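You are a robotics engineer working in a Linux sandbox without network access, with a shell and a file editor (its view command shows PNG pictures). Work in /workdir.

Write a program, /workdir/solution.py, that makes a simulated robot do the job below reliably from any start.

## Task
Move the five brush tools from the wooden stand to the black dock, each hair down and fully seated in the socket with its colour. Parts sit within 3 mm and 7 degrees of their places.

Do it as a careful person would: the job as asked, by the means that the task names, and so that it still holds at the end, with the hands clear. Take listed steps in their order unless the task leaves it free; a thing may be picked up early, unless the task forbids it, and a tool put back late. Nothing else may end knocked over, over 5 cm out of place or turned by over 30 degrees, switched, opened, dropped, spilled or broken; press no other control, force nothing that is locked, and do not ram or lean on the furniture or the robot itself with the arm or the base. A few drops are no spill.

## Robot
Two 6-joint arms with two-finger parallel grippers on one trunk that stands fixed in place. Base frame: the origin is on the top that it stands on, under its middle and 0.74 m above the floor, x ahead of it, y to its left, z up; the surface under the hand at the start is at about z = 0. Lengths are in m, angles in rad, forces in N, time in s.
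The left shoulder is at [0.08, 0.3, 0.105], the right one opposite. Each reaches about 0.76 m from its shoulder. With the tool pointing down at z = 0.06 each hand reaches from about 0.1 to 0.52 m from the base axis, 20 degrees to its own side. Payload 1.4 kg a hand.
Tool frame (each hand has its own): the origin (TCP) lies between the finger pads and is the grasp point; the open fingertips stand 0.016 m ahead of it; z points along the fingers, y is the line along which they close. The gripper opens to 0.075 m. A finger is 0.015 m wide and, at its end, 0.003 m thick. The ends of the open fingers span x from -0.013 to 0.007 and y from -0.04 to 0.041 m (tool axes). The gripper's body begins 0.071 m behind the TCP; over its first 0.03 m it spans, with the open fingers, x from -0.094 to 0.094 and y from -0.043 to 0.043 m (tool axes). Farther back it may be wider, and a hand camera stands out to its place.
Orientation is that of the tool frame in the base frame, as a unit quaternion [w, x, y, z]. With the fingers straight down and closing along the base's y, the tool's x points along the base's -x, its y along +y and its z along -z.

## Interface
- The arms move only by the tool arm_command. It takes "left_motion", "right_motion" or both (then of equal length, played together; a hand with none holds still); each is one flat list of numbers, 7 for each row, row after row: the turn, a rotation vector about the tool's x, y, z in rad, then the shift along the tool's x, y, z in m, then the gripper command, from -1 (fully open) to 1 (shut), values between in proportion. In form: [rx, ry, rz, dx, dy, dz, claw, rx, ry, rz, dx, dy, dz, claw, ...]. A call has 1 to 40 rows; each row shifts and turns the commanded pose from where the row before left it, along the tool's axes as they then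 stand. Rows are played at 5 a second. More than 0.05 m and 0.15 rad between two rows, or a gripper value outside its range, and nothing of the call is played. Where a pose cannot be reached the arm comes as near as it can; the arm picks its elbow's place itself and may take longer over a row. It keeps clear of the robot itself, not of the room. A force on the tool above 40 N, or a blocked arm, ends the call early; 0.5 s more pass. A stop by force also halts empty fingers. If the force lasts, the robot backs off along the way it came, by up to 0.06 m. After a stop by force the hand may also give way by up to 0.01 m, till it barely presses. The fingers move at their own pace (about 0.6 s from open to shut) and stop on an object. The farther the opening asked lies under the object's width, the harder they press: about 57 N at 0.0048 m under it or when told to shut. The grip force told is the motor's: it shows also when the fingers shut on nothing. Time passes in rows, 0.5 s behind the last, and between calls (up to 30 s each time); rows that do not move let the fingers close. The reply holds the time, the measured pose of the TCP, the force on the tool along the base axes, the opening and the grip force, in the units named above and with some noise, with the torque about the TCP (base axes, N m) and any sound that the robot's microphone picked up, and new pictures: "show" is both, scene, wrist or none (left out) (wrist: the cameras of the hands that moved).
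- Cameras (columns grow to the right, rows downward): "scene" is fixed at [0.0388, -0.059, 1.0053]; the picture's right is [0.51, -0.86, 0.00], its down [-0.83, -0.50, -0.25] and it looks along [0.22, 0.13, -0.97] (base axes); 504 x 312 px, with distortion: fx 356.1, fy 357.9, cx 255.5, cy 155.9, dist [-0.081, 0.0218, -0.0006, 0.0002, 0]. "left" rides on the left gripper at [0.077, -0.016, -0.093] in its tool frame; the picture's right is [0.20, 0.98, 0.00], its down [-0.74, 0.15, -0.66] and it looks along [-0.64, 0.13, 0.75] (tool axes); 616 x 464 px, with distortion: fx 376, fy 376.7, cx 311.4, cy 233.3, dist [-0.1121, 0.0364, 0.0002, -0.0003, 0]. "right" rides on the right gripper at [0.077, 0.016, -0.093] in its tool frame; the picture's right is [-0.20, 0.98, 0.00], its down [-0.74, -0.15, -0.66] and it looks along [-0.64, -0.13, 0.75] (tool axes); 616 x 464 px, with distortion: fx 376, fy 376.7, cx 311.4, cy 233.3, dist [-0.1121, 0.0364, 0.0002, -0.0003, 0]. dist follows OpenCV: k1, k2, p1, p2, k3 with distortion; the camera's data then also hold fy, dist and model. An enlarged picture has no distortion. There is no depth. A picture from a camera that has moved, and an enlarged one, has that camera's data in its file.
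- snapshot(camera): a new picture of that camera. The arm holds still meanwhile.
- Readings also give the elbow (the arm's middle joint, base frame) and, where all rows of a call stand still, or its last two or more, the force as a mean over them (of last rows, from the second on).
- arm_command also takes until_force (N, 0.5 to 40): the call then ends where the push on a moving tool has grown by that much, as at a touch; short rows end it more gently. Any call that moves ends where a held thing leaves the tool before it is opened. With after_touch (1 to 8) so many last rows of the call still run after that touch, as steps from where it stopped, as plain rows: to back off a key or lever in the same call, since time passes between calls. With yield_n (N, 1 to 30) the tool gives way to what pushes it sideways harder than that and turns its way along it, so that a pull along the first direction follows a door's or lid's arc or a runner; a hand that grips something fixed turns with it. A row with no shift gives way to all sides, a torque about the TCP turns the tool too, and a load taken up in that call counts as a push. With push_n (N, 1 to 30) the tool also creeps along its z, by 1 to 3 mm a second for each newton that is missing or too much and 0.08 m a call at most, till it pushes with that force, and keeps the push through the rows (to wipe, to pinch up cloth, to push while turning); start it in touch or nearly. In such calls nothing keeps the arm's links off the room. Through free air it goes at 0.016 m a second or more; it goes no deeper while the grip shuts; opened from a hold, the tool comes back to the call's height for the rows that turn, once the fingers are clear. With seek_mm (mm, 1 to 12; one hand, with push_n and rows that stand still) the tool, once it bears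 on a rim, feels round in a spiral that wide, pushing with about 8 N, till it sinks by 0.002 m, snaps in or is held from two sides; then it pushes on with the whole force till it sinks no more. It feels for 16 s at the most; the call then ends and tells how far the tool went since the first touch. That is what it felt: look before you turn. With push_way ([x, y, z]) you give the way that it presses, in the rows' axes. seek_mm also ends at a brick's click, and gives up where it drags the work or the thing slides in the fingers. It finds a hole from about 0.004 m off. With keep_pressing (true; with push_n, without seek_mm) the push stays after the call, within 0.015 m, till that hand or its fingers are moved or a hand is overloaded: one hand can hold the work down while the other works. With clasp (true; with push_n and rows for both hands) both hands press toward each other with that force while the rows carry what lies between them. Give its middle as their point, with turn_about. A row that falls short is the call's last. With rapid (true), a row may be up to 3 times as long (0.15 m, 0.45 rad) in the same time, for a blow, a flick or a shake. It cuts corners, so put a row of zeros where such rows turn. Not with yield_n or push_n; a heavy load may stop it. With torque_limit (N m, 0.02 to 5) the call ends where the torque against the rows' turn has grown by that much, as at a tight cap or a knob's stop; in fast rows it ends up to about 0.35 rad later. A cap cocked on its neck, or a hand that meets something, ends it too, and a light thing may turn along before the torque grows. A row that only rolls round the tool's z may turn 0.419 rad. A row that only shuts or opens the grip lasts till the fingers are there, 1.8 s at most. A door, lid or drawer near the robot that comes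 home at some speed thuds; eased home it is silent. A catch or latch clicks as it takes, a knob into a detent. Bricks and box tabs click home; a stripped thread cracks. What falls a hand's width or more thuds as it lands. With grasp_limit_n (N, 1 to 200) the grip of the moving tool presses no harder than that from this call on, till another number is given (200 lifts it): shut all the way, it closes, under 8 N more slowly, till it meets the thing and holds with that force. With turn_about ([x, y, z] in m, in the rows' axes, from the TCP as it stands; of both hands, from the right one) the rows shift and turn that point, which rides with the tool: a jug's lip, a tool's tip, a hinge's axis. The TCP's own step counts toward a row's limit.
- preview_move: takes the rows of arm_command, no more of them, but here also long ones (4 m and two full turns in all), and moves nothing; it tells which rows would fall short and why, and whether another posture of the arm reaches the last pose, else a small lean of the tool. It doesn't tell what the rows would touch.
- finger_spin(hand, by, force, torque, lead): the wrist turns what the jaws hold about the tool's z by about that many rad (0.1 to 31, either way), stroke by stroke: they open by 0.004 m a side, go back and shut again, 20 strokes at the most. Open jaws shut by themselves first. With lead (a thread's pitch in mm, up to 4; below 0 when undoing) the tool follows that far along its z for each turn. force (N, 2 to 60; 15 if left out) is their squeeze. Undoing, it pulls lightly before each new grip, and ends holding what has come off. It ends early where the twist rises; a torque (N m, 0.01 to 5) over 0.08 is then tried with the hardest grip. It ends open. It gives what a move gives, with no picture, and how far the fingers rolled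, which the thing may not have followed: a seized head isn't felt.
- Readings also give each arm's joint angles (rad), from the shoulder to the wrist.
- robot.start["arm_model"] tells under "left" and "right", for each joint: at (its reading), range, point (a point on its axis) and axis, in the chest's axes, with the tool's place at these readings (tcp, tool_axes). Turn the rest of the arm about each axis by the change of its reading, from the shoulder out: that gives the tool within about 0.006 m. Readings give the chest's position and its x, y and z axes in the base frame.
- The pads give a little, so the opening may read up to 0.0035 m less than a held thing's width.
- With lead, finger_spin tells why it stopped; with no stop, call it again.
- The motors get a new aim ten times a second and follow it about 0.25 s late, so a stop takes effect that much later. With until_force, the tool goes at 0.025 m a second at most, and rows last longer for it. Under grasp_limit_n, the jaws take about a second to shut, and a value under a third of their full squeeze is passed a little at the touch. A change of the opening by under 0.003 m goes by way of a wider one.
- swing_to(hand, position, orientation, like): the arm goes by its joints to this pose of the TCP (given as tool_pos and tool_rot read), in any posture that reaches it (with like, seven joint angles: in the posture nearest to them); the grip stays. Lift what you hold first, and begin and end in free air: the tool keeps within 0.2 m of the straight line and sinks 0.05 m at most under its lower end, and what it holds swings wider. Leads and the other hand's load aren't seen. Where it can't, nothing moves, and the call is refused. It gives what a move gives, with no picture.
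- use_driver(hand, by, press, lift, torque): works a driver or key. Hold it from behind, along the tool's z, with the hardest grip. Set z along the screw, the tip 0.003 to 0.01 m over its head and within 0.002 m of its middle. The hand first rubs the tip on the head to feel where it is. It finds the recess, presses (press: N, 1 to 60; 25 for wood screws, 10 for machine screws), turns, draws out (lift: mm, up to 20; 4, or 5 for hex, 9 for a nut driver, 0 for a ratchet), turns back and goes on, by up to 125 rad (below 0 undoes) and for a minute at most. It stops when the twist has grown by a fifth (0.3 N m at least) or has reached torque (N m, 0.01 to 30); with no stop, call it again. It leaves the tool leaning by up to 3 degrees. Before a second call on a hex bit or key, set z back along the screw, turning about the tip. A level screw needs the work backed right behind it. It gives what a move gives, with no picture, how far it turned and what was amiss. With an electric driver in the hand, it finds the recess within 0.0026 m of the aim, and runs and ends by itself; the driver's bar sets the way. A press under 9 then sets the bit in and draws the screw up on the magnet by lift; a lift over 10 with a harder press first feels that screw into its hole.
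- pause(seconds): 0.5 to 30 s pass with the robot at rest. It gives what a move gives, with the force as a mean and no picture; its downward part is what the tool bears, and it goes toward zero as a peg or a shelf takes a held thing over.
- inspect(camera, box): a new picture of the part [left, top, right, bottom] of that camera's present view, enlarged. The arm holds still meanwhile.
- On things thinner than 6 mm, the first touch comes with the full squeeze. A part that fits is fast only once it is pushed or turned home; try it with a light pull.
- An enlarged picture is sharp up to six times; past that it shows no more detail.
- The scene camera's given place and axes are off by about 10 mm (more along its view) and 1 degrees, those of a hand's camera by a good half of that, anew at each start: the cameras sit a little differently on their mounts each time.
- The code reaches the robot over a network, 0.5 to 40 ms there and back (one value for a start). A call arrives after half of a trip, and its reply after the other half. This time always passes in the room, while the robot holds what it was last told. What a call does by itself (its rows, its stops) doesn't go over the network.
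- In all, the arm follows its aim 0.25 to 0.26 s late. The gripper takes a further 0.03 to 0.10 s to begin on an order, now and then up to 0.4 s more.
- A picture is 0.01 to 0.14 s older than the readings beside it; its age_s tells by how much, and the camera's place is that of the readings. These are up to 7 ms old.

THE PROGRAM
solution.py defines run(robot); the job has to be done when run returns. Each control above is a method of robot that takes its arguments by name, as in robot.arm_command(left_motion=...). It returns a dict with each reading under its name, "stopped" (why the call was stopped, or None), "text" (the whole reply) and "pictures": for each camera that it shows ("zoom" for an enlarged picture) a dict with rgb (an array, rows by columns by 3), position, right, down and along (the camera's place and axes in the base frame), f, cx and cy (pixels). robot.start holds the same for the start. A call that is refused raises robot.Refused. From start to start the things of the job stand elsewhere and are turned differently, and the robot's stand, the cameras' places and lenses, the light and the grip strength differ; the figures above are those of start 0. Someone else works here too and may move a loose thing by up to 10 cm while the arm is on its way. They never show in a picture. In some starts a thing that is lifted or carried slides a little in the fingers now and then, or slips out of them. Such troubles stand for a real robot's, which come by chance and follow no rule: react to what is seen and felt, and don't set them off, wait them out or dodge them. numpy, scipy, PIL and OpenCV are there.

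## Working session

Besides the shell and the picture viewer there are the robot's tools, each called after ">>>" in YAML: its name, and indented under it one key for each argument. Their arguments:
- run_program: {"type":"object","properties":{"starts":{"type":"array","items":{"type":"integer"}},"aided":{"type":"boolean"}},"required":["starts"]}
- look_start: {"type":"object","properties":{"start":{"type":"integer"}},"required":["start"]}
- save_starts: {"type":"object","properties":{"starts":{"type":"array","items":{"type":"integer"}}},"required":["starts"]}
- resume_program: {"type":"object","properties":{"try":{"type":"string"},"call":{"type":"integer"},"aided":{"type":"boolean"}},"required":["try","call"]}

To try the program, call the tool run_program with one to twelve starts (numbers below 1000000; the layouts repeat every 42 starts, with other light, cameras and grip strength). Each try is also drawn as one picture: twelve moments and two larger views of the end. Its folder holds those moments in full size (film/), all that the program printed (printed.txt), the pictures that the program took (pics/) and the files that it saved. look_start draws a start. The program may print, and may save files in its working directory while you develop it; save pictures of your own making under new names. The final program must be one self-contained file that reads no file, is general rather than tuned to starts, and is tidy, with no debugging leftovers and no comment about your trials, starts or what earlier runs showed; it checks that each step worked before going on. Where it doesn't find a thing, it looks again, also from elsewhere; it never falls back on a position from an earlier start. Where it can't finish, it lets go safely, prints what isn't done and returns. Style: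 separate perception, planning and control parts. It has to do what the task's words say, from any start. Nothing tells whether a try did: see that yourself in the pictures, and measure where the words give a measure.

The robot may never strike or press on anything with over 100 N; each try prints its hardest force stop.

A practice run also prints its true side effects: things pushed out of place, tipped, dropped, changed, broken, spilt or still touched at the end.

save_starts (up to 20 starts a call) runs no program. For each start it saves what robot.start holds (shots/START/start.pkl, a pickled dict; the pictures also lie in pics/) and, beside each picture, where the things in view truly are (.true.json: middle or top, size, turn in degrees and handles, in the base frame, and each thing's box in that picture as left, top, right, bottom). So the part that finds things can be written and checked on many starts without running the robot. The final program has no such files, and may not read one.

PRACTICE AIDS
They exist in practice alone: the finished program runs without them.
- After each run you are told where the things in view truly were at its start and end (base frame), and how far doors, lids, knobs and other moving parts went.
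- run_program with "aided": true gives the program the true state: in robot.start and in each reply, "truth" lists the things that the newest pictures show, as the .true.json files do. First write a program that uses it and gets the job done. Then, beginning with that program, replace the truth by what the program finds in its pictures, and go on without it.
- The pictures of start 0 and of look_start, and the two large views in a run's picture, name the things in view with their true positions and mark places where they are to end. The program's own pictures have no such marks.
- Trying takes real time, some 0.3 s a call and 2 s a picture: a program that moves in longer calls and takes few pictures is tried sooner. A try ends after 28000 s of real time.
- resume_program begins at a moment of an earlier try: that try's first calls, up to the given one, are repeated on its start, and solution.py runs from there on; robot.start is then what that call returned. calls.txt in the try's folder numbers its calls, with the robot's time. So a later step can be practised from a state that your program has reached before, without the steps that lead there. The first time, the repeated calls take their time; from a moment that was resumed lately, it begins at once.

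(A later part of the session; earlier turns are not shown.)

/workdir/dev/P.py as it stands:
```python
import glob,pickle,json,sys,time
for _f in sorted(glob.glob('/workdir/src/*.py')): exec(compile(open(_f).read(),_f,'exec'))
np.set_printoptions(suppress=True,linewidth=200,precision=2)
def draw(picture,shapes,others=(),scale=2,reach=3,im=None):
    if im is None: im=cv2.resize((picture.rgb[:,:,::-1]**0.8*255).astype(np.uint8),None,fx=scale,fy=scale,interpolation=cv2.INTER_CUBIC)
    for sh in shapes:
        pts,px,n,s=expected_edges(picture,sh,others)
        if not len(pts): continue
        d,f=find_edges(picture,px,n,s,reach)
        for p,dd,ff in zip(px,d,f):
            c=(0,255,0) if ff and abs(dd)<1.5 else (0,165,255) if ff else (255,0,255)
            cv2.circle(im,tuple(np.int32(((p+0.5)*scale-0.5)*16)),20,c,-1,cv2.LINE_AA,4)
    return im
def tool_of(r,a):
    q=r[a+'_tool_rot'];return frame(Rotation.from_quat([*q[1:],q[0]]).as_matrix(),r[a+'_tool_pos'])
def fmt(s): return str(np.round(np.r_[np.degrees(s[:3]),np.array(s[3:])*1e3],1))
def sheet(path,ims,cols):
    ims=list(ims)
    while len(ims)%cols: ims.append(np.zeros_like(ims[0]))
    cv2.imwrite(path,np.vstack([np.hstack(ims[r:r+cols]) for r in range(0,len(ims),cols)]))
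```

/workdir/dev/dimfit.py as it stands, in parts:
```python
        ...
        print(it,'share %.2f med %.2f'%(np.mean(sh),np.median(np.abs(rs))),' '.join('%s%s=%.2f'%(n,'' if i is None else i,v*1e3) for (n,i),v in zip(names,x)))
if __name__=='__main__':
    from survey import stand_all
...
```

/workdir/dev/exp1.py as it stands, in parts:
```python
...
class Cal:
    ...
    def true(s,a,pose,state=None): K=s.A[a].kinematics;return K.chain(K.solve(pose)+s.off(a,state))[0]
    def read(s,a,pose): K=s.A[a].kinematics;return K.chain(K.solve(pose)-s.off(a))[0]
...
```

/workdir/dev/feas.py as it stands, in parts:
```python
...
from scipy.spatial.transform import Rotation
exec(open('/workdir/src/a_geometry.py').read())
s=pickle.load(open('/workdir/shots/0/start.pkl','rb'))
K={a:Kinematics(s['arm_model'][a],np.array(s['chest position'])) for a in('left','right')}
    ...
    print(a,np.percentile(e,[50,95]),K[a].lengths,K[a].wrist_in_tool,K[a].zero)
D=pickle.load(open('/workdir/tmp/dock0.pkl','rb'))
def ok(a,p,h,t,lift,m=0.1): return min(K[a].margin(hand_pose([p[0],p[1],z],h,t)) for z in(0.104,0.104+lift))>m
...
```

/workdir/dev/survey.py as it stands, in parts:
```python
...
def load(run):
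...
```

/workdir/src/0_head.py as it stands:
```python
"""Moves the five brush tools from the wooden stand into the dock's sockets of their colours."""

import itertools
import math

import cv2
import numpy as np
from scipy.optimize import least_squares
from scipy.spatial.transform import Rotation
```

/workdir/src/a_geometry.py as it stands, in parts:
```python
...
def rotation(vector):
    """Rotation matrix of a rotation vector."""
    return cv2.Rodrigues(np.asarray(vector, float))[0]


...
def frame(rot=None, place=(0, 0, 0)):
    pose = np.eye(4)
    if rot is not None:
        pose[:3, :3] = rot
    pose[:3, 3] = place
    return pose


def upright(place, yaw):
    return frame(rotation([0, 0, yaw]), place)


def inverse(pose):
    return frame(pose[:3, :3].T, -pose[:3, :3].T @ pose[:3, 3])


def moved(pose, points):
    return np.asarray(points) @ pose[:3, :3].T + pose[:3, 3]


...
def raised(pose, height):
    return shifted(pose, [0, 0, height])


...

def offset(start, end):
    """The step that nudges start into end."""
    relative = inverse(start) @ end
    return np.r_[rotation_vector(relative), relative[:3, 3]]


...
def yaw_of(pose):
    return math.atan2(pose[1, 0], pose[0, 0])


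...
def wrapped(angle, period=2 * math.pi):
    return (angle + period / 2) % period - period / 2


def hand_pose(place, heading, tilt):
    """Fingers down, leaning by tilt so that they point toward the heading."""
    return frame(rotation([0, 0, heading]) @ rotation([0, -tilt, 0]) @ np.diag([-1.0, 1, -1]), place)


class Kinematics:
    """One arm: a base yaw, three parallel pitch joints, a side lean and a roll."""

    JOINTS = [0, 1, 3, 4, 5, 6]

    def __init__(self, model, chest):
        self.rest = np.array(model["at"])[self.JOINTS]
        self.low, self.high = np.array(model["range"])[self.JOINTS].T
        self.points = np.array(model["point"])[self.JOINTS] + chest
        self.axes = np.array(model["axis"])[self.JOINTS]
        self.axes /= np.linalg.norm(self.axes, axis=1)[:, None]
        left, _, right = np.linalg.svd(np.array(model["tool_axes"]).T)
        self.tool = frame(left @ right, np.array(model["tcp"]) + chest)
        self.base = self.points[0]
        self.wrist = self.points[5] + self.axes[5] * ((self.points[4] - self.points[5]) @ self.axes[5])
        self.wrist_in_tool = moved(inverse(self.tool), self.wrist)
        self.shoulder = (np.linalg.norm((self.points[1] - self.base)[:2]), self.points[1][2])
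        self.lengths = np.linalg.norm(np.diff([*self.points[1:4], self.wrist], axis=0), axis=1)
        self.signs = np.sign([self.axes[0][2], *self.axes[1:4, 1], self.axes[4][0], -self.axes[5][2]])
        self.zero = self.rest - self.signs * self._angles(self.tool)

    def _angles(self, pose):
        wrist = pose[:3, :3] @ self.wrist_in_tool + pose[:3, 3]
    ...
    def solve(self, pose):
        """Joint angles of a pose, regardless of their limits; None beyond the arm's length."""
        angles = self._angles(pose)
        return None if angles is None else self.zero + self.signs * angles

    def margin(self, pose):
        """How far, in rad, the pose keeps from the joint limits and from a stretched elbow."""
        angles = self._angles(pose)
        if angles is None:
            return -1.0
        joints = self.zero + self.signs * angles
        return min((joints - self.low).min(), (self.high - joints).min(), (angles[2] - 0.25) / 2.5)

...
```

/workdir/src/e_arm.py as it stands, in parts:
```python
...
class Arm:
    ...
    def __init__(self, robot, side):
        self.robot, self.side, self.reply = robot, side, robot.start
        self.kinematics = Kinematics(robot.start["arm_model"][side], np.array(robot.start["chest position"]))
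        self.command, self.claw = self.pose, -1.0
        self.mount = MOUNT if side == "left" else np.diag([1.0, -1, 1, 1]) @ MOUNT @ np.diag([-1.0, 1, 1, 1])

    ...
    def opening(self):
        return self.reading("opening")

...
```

View /workdir/tmp/g.png

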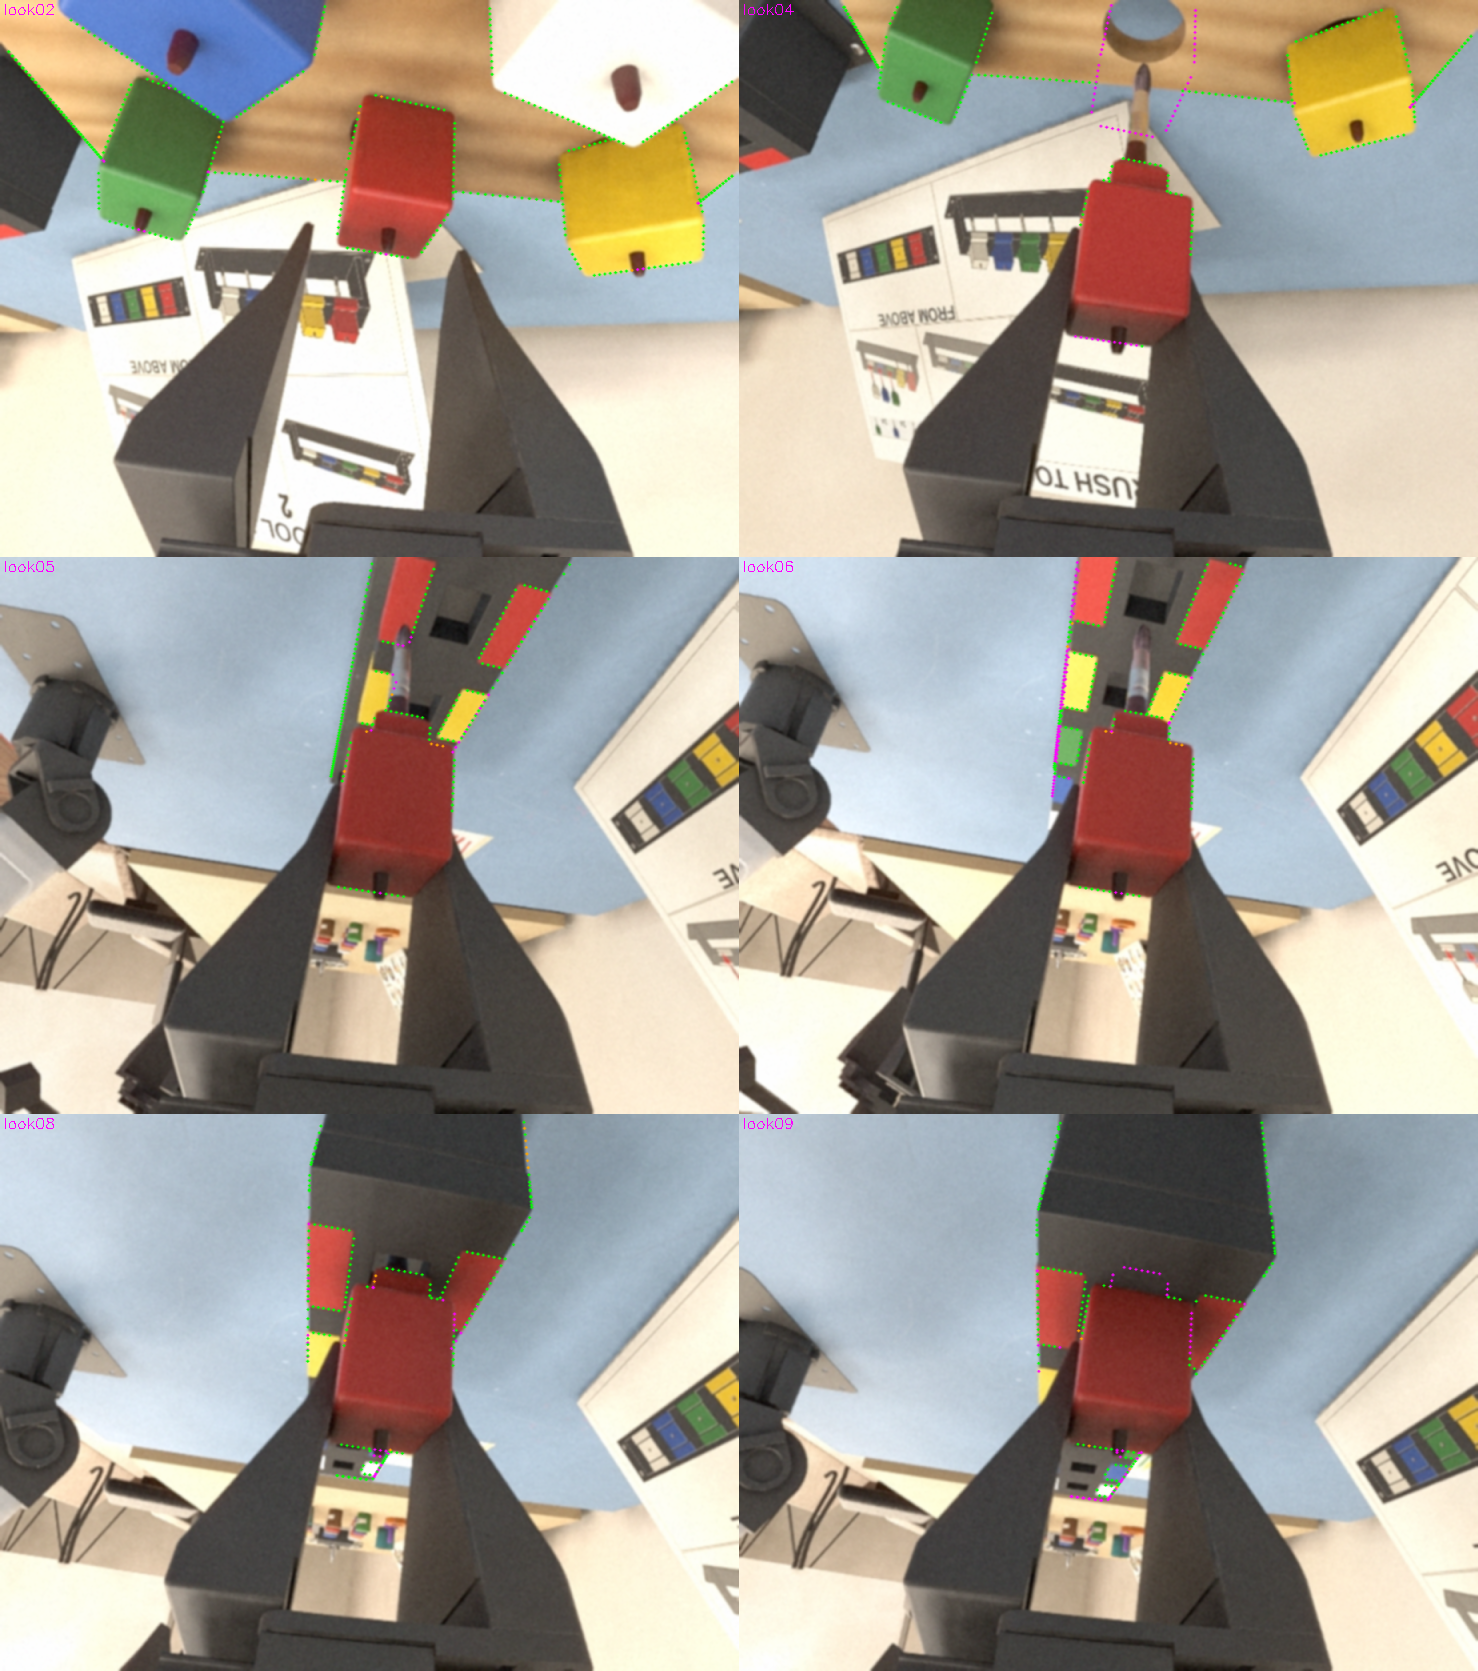

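```bash
cd /workdir; git init -q 2>/dev/null; git mv -k src/e_arm.py src/h_arm.py 2>/dev/null || true; [ -f src/e_arm.py ] && mv src/e_arm.py src/h_arm.py
python3 - <<'E'
s=open('src/0_head.py').read()
s=s.replace("import math\n","import math\nfrom collections import namedtuple\n")
open('src/0_head.py','w').write(s)
s=open('src/a_geometry.py').read()
s=s.replace('''def offset(start, end):''','''def turned(pose, vector, pivot):
    """The pose turned by a rotation vector in base axes about a point."""
    rot = rotation(vector)
    return frame(rot, pivot - rot @ pivot) @ pose


def offset(start, end):''')
s=s.replace('''    """One arm: a base yaw, three parallel pitch joints, a side lean and a roll."""
''','''    """One arm: a base yaw, three parallel pitch joints, a side lean and a roll.

    The joints truly stand off their readings by self.errors.
    """
''')
s=s.replace('''        self.zero = self.rest - self.signs * self._angles(self.tool)
''','''        self.zero = self.rest - self.signs * self._angles(self.tool)
        self.errors = np.zeros(6)
''')
a=s.index("    def margin(self, pose):")
s=s[:a]+'''    def pose_at(self, joints):
        pose = np.eye(4)
        for point, axis, turn in zip(self.points, self.axes, joints - self.rest):
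            rot = rotation(axis * turn)
            pose = pose @ frame(rot, point - rot @ point)
        return pose @ self.tool

    def reading_for(self, pose):
        """What the arm reads when its tool truly is at the pose."""
        return self.pose_at(self.solve(pose) - self.errors)

    def margin(self, pose):
        """How far, in rad, a true pose keeps from the joint limits and from a stretched elbow."""
        joints = self.solve(pose)
        if joints is None:
            return -1.0
        joints -= self.errors
        bend = (joints[2] - self.zero[2]) * self.signs[2]
        return min((joints - self.low).min(), (self.high - joints).min(), (bend - 0.3) / 2.5)

    def bearing(self, point):
        return math.atan2(point[1] - self.base[1], point[0] - self.base[0])

    def within_reach(self, pose, pivot, margin, most):
        """The pose, leaning back toward the arm's base about pivot by as little as gives it this margin."""
        bearing = self.bearing(pivot)
        for lean in np.arange(0, most + 1e-6, 0.015):
            leaning = turned(pose, [lean * math.sin(bearing), -lean * math.cos(bearing), 0], pivot)
            if self.margin(leaning) >= margin:
                return leaning
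        return None
'''
open('src/a_geometry.py','w').write(s)
E
cat > src/b_shapes.py <<'E'
# ---------------------------------------------------------------- shapes of the things

COLOURS = ("red", "yellow", "green", "blue", "white")
SURFACES = COLOURS + ("paint", "wood", "not wood", "dark", "not dark")

# A brush's frame lies under the middle of its block, x along the long side. The frames of the
# stand and the dock lie in the middle of their top faces, x along the long side.
BLOCK = (0.036, 0.028, 0.034)
TENON = (0.024, 0.016, 0.012)
KNOB_TOP = 0.041
BRUSH_DROP = 0.063
SHAFT = 0.007

TOP = 0.082
STAND = (0.23, 0.12)
STAND_BOARD = 0.012
DOCK = (0.308, 0.056)
DOCK_PLATE = 0.012
DOCK_LEG = 0.008
DOCK_FOOT = (0.348, 0.069, 0.003)
SOCKET_PITCH = 0.058
LABEL = (0.040, 0.0128)
OPENINGS = {
    "stand": np.array([(-0.075, 0.032, 0), (0, 0.032, 0), (0.075, 0.032, 0), (-0.0375, -0.032, 0), (0.0375, -0.032, 0)]),
    "dock": np.array([(index * SOCKET_PITCH, 0, 0) for index in range(-2, 3)]),
}

FULL_OPENING = 0.075
# Outline of the finger on the +y side in tool axes, y counted from its inner face: up the inner
# edge, over the tip and down the outer edge.
FINGER_OUTLINE = np.array([
    (-0.0441, 0.0003, -0.0346), (-0.0075, -0.0003, 0.0134), (0.0030, 0.0, 0.0159),
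    (0.0065, 0.0019, 0.0160), (0.0072, 0.0066, -0.0134), (0.0081, 0.0169, -0.0405)])
FINGER_ROOT = np.array([(0.009, 0.027, -0.058), (0.009, 0.0, -0.058), (-0.065, 0.0, -0.062), (-0.065, 0.027, -0.062)])
# Where the left hand's camera is meant to sit on its gripper; the right one is its mirror image.
LEFT_MOUNT = frame(Rotation.from_matrix(np.array([[0.202, 0.979, 0.0], [-0.739, 0.152, -0.657],
                                                  [-0.643, 0.133, 0.754]]).T).as_matrix(), (0.0775, -0.0161, -0.0932))
MOUNTS = {"left": LEFT_MOUNT, "right": np.diag([1.0, -1, 1, 1]) @ LEFT_MOUNT @ np.diag([-1.0, 1, 1, 1])}


class Box:
    """A box of one surface, with edges rounded by some radius. Without a surface it only hides things."""

    def __init__(self, surface, size, middle, rounding=0.0, pose=None):
        self.surface, self.half, self.rounding = surface, np.array(size) / 2, rounding
        self.pose = frame(place=middle) if pose is None else pose @ frame(place=middle)
        self.into = inverse(self.pose)

    def placed(self, pose):
        return Box(self.surface, 2 * self.half, (0, 0, 0), self.rounding, pose @ self.pose)

    def entry(self, eye, points):
        """Where the rays from eye to points enter the box, as a share of their length; else inf."""
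        start = moved(self.into, eye)
        rays = moved(self.into, points) - start
        rays[np.abs(rays) < 1e-9] = 1e-9
        half = self.half - 0.4 * self.rounding
        one, other = (-half - start) / rays, (half - start) / rays
        near, far = np.minimum(one, other).max(axis=1), np.maximum(one, other).min(axis=1)
        return np.where((near < far) & (far > 0), near, np.inf)

    def distance(self, points):
        return np.linalg.norm(np.maximum(np.abs(moved(self.into, points)) - self.half, 0), axis=-1)

    def outline(self, eye):
        """Its silhouette from eye, as (start, end, outward, surface) lines."""
        start = moved(self.into, eye)
        core = self.half - self.rounding
        for axis, one, other in itertools.product(range(3), (-1, 1), (-1, 1)):
            first, second = (axis + 1) % 3, (axis + 2) % 3
            if (one * start[first] > self.half[first]) == (other * start[second] > self.half[second]):
                continue
            corner, along = np.zeros(3), np.eye(3)[axis]
            corner[[first, second]] = one * core[first], other * core[second]
            outward = np.cross(along, corner - start)
            outward *= np.sign(outward @ corner) / np.linalg.norm(outward)
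            corner += self.rounding * outward
            yield (moved(self.pose, corner - core[axis] * along), moved(self.pose, corner + core[axis] * along),
                   self.pose[:3, :3] @ outward, self.surface)


class Shape:
    """What a camera sees of a thing: boxes, lines drawn on their faces, and spots of known surface."""

    def __init__(self, boxes=(), lines=(), spots=()):
        self.boxes, self.lines, self.spots = list(boxes), list(lines), list(spots)

    def placed(self, pose):
        rot = pose[:3, :3]
        return Shape([box.placed(pose) for box in self.boxes],
                     [(moved(pose, start), moved(pose, end), rot @ outward, surface, rot @ normal)
                      for start, end, outward, surface, normal in self.lines],
                     [(moved(pose, point), surface) for point, surface in self.spots])

    def __add__(self, other):
        return Shape(self.boxes + other.boxes, self.lines + other.lines, self.spots + other.spots)

    def edges(self, eye):
        """Lines to be expected from eye, each with whether it is a silhouette."""
        for box in self.boxes:
            if box.surface:
                yield from ((*line, True) for line in box.outline(eye))
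        for start, end, outward, surface, normal in self.lines:
            sight = eye - start
            if sight @ normal > 0.08 * np.linalg.norm(sight):
                yield start, end, outward, surface, False


def block_shape(colour):
    """A brush as far as it shows when it sits in a hole or socket."""
    spots = [(np.array([x, y, z]), colour) for x in (-0.012, 0.012) for y in (-0.009, 0.009) for z in (0.012, 0.028)]
    return Shape([Box(colour, BLOCK, (0, 0, BLOCK[2] / 2), 0.002)], spots=spots)


def brush_shape(colour):
    tenon = Box(colour, np.add(TENON, (0, 0, 0.006)), (0, 0, 0.003 - TENON[2] / 2), 0.0025)
    shaft = Box(None, (SHAFT, SHAFT, BRUSH_DROP - TENON[2]), (0, 0, -(BRUSH_DROP + TENON[2]) / 2))
    return block_shape(colour) + Shape([tenon, shaft])


def unknown_block_shape():
    """A block of any colour that may be turned any way."""
    spots = [(np.array([x, y, 0.03]), "paint") for x in (-0.007, 0.007) for y in (-0.007, 0.007)]
    return Shape([Box(None, (0.044, 0.044, BLOCK[2]), (0, 0, BLOCK[2] / 2))], spots=spots * 2)


def stand_shape():
    length, width = STAND
    boxes = [Box("wood", (length, width, STAND_BOARD), (0, 0, z)) for z in (-STAND_BOARD / 2, STAND_BOARD / 2 - TOP)]
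    boxes += [Box("wood", (STAND_BOARD, width, TOP), (side * (length - STAND_BOARD) / 2, 0, -TOP / 2))
              for side in (-1, 1)]
    spots = [(np.array([x, y, 0]), "wood") for x in np.linspace(-0.108, 0.108, 7) for y in (-0.054, 0, 0.054)]
    around = [(x, y) for x in np.linspace(-0.1, 0.1, 5) for y in (-0.073, 0.073)]
    around += [(x, y) for x in (-0.128, 0.128) for y in (-0.045, 0, 0.045)]
    return Shape(boxes, spots=spots + [(np.array([x, y, 0]), "not wood") for x, y in around])


def dock_shape(colours):
    length, width = DOCK
    boxes = [Box("dark", (length, width, DOCK_PLATE), (0, 0, -DOCK_PLATE / 2)),
             Box("dark", DOCK_FOOT, (0, 0, DOCK_FOOT[2] / 2 - TOP))]
    boxes += [Box("dark", (DOCK_LEG, width, TOP), (side * (length - DOCK_LEG) / 2, 0, -TOP / 2)) for side in (-1, 1)]
    along, across, up = np.eye(3)
    lines, spots = [], []
    for (socket, colour), side in itertools.product(zip(OPENINGS["dock"], colours), (-1, 1)):
        out, half = side * across, along * LABEL[0] / 2
        rim = socket + out * width / 2
        inner, lower = rim - out * LABEL[1], rim - up * DOCK_PLATE
        lines += [(inner - half, inner + half, -out, colour, up), (lower - half, lower + half, -up, colour, out),
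                  (rim - half, rim + half, out, colour, -out)]
        for end in (-1, 1):
            lines += [(inner + end * half, rim + end * half, end * along, colour, up),
                      (lower + end * half, rim + end * half, end * along, colour, out)]
            spots += [((rim + inner + end * half) / 2, colour),
                      ((rim + inner + end * along * SOCKET_PITCH) / 2, "dark")]
        spots.append((socket + side * along * SOCKET_PITCH / 3, "dark"))
    return Shape(boxes, lines, spots)


def fingers_shape(opening, eye):
    """The outlines of both fingers, in tool axes, as the hand's camera at eye sees them."""
    lines, spots = [], []
    for side in (-1, 1):
        outline = finger_corners(side, opening)[:len(FINGER_OUTLINE)]
        for start, end in zip(outline, outline[1:]):
            outward = np.cross(end - start, start - eye)
            outward *= np.sign(outward @ (start - outline.mean(axis=0))) / np.linalg.norm(outward)
            lines.append((start, end, outward, "dark", (eye - start) / np.linalg.norm(eye - start)))
            for share in (0.25, 0.75):
                point = start + share * (end - start)
                spots += [(point - 0.0015 * outward, "dark"), (point + 0.0015 * outward, "not dark")]
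    return Shape(lines=lines, spots=spots)


def finger_corners(side, opening):
    return (np.vstack([FINGER_OUTLINE, FINGER_ROOT]) + (0, opening / 2, 0)) * (1, side, 1)


def hand_spheres(mount, opening):
    """Middles (tool axes) and radii of spheres that cover the hand and some room around it."""
    spheres = [(*mount[:3, 3], 0.024)]
    spheres += [(*point, 0.016) for point in np.linspace(mount[:3, 3], (0, 0, -0.1), 5)]
    spheres += [(x, y, -0.086, 0.024) for x in (-0.08, -0.04, 0) for y in (-0.03, 0, 0.03)]
    spheres += [(-0.044, 0, z, 0.05) for z in (-0.13, -0.17)]
    for side in (-1, 1):
        corners = finger_corners(side, opening)
        spheres += [(*point, 0.0025) for pair in zip(corners, corners[1:]) for point in np.linspace(*pair, 3, False)]
    spheres = np.array(spheres)
    return spheres[:, :3], spheres[:, 3]
E
cat > src/e_world.py <<'E'
# ---------------------------------------------------------------- perception: what is known of the world

Seat = namedtuple("Seat", "fixture index yaw")


class World:
    """Where the stand, the dock and the brushes are.

    A Kalman filter over all sightings estimates the two fixtures' places (x, y, yaw) together with
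    the errors of the arms' joint readings.
    """

    PARTS = {"left": slice(0, 6), "right": slice(6, 12), "stand": slice(12, 15), "dock": slice(15, 18)}
    JOINT_SPREAD = [0.015, 0.015, 0.015, 0.05, 0.035, 0.035]
    PLACE_SPREAD = [0.03, 0.03, 0.1]
    SIGHTING_SPREAD = [0.006] * 3 + [0.0012] * 3

    def __init__(self, kinematics):
        self.kinematics = kinematics
        self.state = np.zeros(18)
        self.covariance = np.diag(np.square(self.JOINT_SPREAD * 2 + self.PLACE_SPREAD * 2))
        self.labels = ["paint"] * len(COLOURS)
        self.seats = {}

    def pose(self, fixture, state=None):
        x, y, yaw = (self.state if state is None else state)[self.PARTS[fixture]]
        return upright((x, y, TOP), yaw)

    def seat_pose(self, seat):
        return self.pose(seat.fixture) @ upright(OPENINGS[seat.fixture][seat.index], seat.yaw)

    def goal(self, colour):
        return Seat("dock", self.labels.index(colour), 0.0)

    def is_home(self, colour):
        return colour in self.seats and self.seats[colour][:2] == self.goal(colour)[:2]

    def shape(self, fixture, without=None):
        """The fixture with the brushes in it, in its own frame."""
        shape = stand_shape() if fixture == "stand" else dock_shape(self.labels)
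        for colour, seat in self.seats.items():
            if seat.fixture == fixture and colour != without:
                shape += block_shape(colour).placed(upright(OPENINGS[fixture][seat.index], seat.yaw))
        return shape

    def boxes(self, fixture, without=None):
        return [box.placed(self.pose(fixture)) for box in self.shape(fixture, without).boxes]

    def put(self, fixture, pose):
        """Forgets where the fixture was and takes it to be near this pose."""
        part = self.PARTS[fixture]
        self.state[part] = pose[0, 3], pose[1, 3], yaw_of(pose)
        self.covariance[part, :] = self.covariance[:, part] = 0
        self.covariance[part, part] = np.diag(np.square(self.PLACE_SPREAD))

    def take_in(self, side, joints, fixture, seen):
        """Learns from the fixture's pose as seen in tool axes. Returns the tool's pose that this tells."""
        def mismatch(state):
            tool = self.kinematics[side].pose_at(joints + state[self.PARTS[side]])
            return offset(self.pose(fixture, state) @ inverse(seen), tool)

        loose = self.PARTS["stand"]
        self.covariance[loose, loose] += np.diag(np.square([0.0005, 0.0005, 0.003]))
        if fixture == "stand" and np.linalg.norm(mismatch(self.state)[3:]) > 0.006:
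            self.put("stand", self.kinematics[side].pose_at(joints + self.state[self.PARTS[side]]) @ seen)
        error = mismatch(self.state)
        slopes = np.array([(mismatch(self.state + 1e-5 * unit) - error) / 1e-5 for unit in np.eye(18)]).T
        noise = np.diag(np.square(self.SIGHTING_SPREAD))
        gain = self.covariance @ slopes.T @ np.linalg.inv(slopes @ self.covariance @ slopes.T + noise)
        self.state -= gain @ error
        self.covariance -= gain @ slopes @ self.covariance
        for arm, kinematics in self.kinematics.items():
            kinematics.errors = self.state[self.PARTS[arm]].copy()
        return self.pose(fixture) @ inverse(seen)
E
cat > src/f_planning.py <<'E'
# ---------------------------------------------------------------- planning: which hand moves which brush

GRIP_HEIGHT = 0.022
GRIP_ROOM = 0.006
TILTS = np.radians(np.arange(10, 61, 5))
HOVER = BRUSH_DROP + 0.012
ENTRY = TENON[2] + 0.005

Move = namedtuple("Move", "colour side quarter tilt source target")


def grip_pose(quarter, tilt):
    """The tool in a brush's frame. Even quarters close across the block's short side."""
    return hand_pose((0, 0, GRIP_HEIGHT), quarter * math.pi / 2, tilt)


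def grip_width(quarter):
    return BLOCK[1 - quarter % 2]


def over_seat(kinematics, seat_pose, grip, height, margin=0.02, most_lean=0.2):
    """The tool's pose for a brush at some height over a seat, or None if that is out of reach.

    Once its tenon is out, the brush may lean about the place where its shaft passes the opening.
    """
    pivot = seat_pose[:3, 3] + (0, 0, max(height - BRUSH_DROP, -0.004))
    most = most_lean * np.clip((height - ENTRY) / 0.03, 0, 1)
    return kinematics.within_reach(raised(seat_pose, height) @ grip, pivot, margin, most)


class Planner:
    """Finds the cheapest moves that bring all seated brushes home.

    A brush that no single grip can bring to its socket is set down on the way, in a free hole or
    socket, and gripped anew there by either hand.
    """

    def __init__(self, world, mounts, barred):
        self.world, self.barred = world, barred
        self.colours = list(world.seats)
        self.grips = list(itertools.product(mounts, range(4), TILTS))
        self.hands = {(side, quarter): hand_spheres(mounts[side], grip_width(quarter) + 2 * GRIP_ROOM)
                      for side in mounts for quarter in range(4)}
        self.goals = [world.goal(colour) for colour in self.colours]
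        self.seats = list(world.seats.values()) + [Seat("dock", index, 0.0) for index in range(5)]
        self.seats += [Seat("stand", index, yaw) for index in range(5) for yaw in np.radians(np.arange(0, 180, 15))]
        self.taken = list(world.seats.values()) + self.goals
        self.blocks = [Box(None, (*BLOCK[:2], KNOB_TOP), (0, 0, KNOB_TOP / 2), pose=world.seat_pose(seat))
                       for seat in self.taken]
        self.fixed = [box.placed(world.pose(name))
                      for name, shape in (("stand", stand_shape()), ("dock", dock_shape(COLOURS))) for box in shape.boxes]
        table = np.array([[self.stance(seat, *grip) for grip in self.grips] for seat in self.seats])
        self.costs, self.hindered = table[..., 0], table[..., 1].astype(int)
        self.known = {}

    def stance(self, seat, side, quarter, tilt):
        """What a grip at a seat costs, and as bits which of the taken seats would be in its way."""
        kinematics, pose, grip = self.world.kinematics[side], self.world.seat_pose(seat), grip_pose(quarter, tilt)
        margin = min(kinematics.margin(raised(pose, height) @ grip) for height in (ENTRY, 0))
        if margin < 0.05 or over_seat(kinematics, pose, grip, HOVER, 0.04, 0.09) is None:
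            return np.inf, 0
        middles, radii = self.hands[side, quarter]
        middles = moved(pose @ grip, middles)
        if any((box.distance(middles) < radii).any() for box in self.fixed):
            return np.inf, 0
        hindered = sum(1 << bit for bit, (other, box) in enumerate(zip(self.taken, self.blocks))
                       if other[:2] == seat[:2] or (box.distance(middles) < radii).any())
        cost = 0.7 * max(0.0, tilt - 0.4) ** 2 + 0.1 * abs(tilt - 0.35) + 2.0 * max(0.0, 0.16 - margin)
        return cost + 0.5 * self.barred.count((seat[:2], side, quarter % 2)), hindered

    def route(self, brush, done):
        """Cost and first move of one brush's way home, when the brushes in done are home already."""
        count = len(self.colours)
        present = sum(1 << (other + count * (other in done)) for other in range(count) if other != brush)
        costs = np.where(self.hindered & present, np.inf, self.costs).reshape(len(self.seats), -1, 2, 2, len(TILTS))
        halves, costs = costs.argmin(axis=2), costs.min(axis=2)
        both = (costs[:, None] + costs[None]).reshape(len(self.seats), len(self.seats), -1)
        steps = 1 + both.min(axis=2)
        goal = count + self.goals[brush].index
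        rest = np.where(np.arange(len(self.seats)) == goal, 0.0, np.inf)
        for _ in range(2):
            rest[count:] = np.minimum(rest, (steps + rest).min(axis=1))[count:]
        target = (steps[brush] + rest).argmin()
        arm, across, tilt = np.unravel_index(both[brush, target].argmin(), costs.shape[1:])
        quarter, last = (2 * halves[seat, arm, across, tilt] + across for seat in (brush, target))
        seat = self.seats[target]
        move = Move(self.colours[brush], self.grips[arm * 4 * len(TILTS)][0], quarter, TILTS[tilt], self.seats[brush],
                    seat._replace(yaw=wrapped(seat.yaw + (last - quarter) * math.pi / 2)))
        return steps[brush, target] + rest[target], move

    def best(self, done):
        """Cost and first move of the best order for the rest. Leaving a brush out costs much."""
        if done not in self.known:
            options = [(20.0 * (len(self.colours) - len(done)), None)]
            for brush in set(range(len(self.colours))) - done:
                cost, move = self.route(brush, done)
                if cost < np.inf:
                    options.append((cost + self.best(done | {brush})[0], move))
            self.known[done] = min(options, key=lambda option: option[0])
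        return self.known[done]

    def next_move(self):
        return self.best(frozenset(index for index, colour in enumerate(self.colours) if self.world.is_home(colour)))[1]
E
cat > dev/plantest.py <<'E'
from P import *
s=pickle.load(open('/workdir/shots/0/start.pkl','rb'))
D=pickle.load(open('/workdir/tmp/dock0.pkl','rb'))
def truth(i): return {x['name'].split()[0]:x for f in glob.glob(f'/workdir/shots/{i}/pics/*.true.json') for x in json.load(open(f))['things']}
def world_of(i,shift=(0,0,0)):
    K={a:Kinematics(s['arm_model'][a],np.array(s['chest position'])) for a in('left','right')}
    for k in K.values(): k.errors=np.radians([0,0,-0.5,-3,0,0])
    d=truth(i);w=World(K);w.labels=list(COLOURS);t=d['drying']
    w.put('stand',upright([t['centre'][0]+shift[0],t['centre'][1]+shift[1],0],np.radians(t['yaw'])+shift[2]));w.put('dock',upright([D[i][1],D[i][2],0],-math.pi/2))
    for k,(c,y) in enumerate(zip(['yellow','red','green','white','blue'],[35,80,60,-20,-50])): w.seats[c]=Seat('stand',k,np.radians(y))
    return w,d
def leaf_dist(d,pts):
    l=d['leaflet'];p=moved(inverse(upright([*l['centre'][:2],0],np.radians(l['yaw']))),pts)
    n=np.array([0.265,0.0965]);n/=np.linalg.norm(n);a=(np.abs(p[:,1])-0.0965)*n[0]+p[:,2]*n[1];b=np.abs(p[:,0])-0.21
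    return np.hypot(np.maximum(np.maximum(a,p[:,2]-0.265),0),np.maximum(b,0))
if __name__=='__main__':
  for i in range(int(sys.argv[1]),int(sys.argv[2])):
    w,d=world_of(i);out=[];t0=time.time();near=9
    for _ in range(15):
        m=Planner(w,MOUNTS,[]).next_move()
        if m is None: break
        for se in(m.source,m.target):
            mid,r=hand_spheres(MOUNTS[m.side],0.05);near=min(near,(leaf_dist(d,moved(w.seat_pose(se)@grip_pose(m.quarter,m.tilt),mid))-r).min())
        w.seats[m.colour]=m.target;out.append('%s%s%d%s'%(m.colour[0],m.side[0].upper(),round(np.degrees(m.tilt)),'' if w.is_home(m.colour) else '@turn' if m.target[:2]==m.source[:2] else '>'+m.target.fixture[0]+str(m.target.index)))
    print(i,'OK' if all(map(w.is_home,COLOURS)) else 'FAIL',len(out),' '.join(out),'leaf %.3f'%near,'%.0fs'%(time.time()-t0),flush=True)
E
rm src/h_arm.py.bak 2>/dev/null; cd dev; (python3 plantest.py 0 21 > ../tmp/p1.txt 2>&1 & python3 plantest.py 21 42 > ../tmp/p2.txt 2>&1; wait); cat ../tmp/p1.txt ../tmp/p2.txt
```

```text
0 OK 6 yL20 wL20>d0 gL20 wR20 rL20 bR30 leaf 0.128 7s
1 OK 5 yR20 rR20 gR20 wR20 bR20 leaf 0.135 7s
2 OK 6 yL30 gR25 wL20>d0 wR20 rL20 bR35 leaf 0.122 7s
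3 OK 6 gR25 bR30 yL25 wL20>d0 wR20 rL20 leaf 0.118 7s
4 OK 5 wL35 bL25 yL20 rL20 gL20 leaf 0.127 7s
5 OK 5 yR30 rR20 gR20 wR20 bR20 leaf 0.118 7s
6 OK 5 yR30 rL25 gR20 wR25 bR20 leaf 0.129 7s
7 OK 5 yR25 bR10 rR20 gR20 wR20 leaf 0.096 7s
8 OK 5 yR20 rL20 gR20 wR20 bR20 leaf 0.103 8s
9 OK 5 yR40 rR20 gR20 wR25 bR20 leaf 0.123 7s
10 OK 7 gR35 bL25>d0 bR20 wL30>d0 yL35 wR20 rL25 leaf 0.094 8s
11 OK 6 wL20>d0 yL35 gR20 bR30 wR20 rL20 leaf 0.188 9s
12 OK 6 yL35 rL25 bR40 gR25 wL20>s2 wR25 leaf 0.066 8s
13 OK 5 yR20 rL20 gR20 wR25 bR20 leaf 0.176 8s
14 OK 6 yL25 wL20>d0 gR25 wR20 rL20 bR35 leaf 0.104 8s
15 OK 6 wL20>d0 yL20 gR20 wR20 rL20 bR20 leaf 0.184 7s
16 OK 5 yL20 rL20 wL35 gL20 bL25 leaf 0.117 6s
17 OK 6 gR25 bR35 yL30 wL20>d0 wR20 rL20 leaf 0.134 7s
18 OK 5 yR30 rR20 gR20 wR20 bR20 leaf 0.165 7s
19 OK 6 yR25 rR20 gR20 wR15 bL20>s1 bR20 leaf 0.113 10s
20 OK 6 yL40 rL30 wR55 gR35 bL20@turn bR25 leaf 0.084 8s
21 OK 5 wR45 yL30 rL20 gR20 bR20 leaf 0.149 7s
22 OK 6 yL30 gR25 wL20>d0 bR35 wR20 rL20 leaf 0.103 7s
23 OK 5 yR25 rR20 gR20 wR20 bR20 leaf 0.177 7s
24 OK 7 yL30 gR35 wL25>d0 wR20 bL20>d0 bR20 rL20 leaf 0.138 8s
25 OK 6 gR20 wL20>d0 yL25 wR20 rL20 bR20 leaf 0.070 8s
26 OK 5 yR25 rR20 wR40 gR20 bR20 leaf 0.078 8s
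27 OK 5 bR20 yL30 wR40 gL40 rL20 leaf 0.117 6s
28 OK 6 yL30 gR30 wL20>d0 wR20 rL20 bR25 leaf 0.177 7s
29 OK 6 wL20>d0 yL25 gR25 bR30 wR20 rL20 leaf 0.093 7s
30 OK 6 yL30 wL20>d0 gR30 wR20 rL20 bR40 leaf 0.195 7s
31 OK 7 yL30 rL20 bL20@turn gR25 bR20 wL20>s4 wR20 leaf 0.024 9s
32 OK 6 yR25 rL20 wR30 gR20 bL20>s1 bR20 leaf 0.058 9s
33 OK 5 yR20 rR20 gR20 wR20 bR20 leaf 0.172 8s
34 OK 5 yR25 rR20 gR20 wR20 bR20 leaf 0.133 8s
35 OK 5 rR30 yR40 wR30 gR20 bR20 leaf 0.103 7s
36 OK 5 yR20 rL20 gR20 wR20 bR20 leaf 0.160 8s
37 OK 5 rL20 wL45 gL25 bL35 yL20 leaf 0.148 6s
38 OK 6 yL35 wL25>d0 gR30 wR20 rL25 bR30 leaf 0.118 7s
39 OK 5 yR25 rR20 gR20 wR20 bR20 leaf 0.088 8s
40 OK 6 yL30 gR25 wL20>d0 wR20 rL20 bR25 leaf 0.183 8s
41 OK 5 yL30 rL20 gR20 wR30 bR20 leaf 0.135 7s
```

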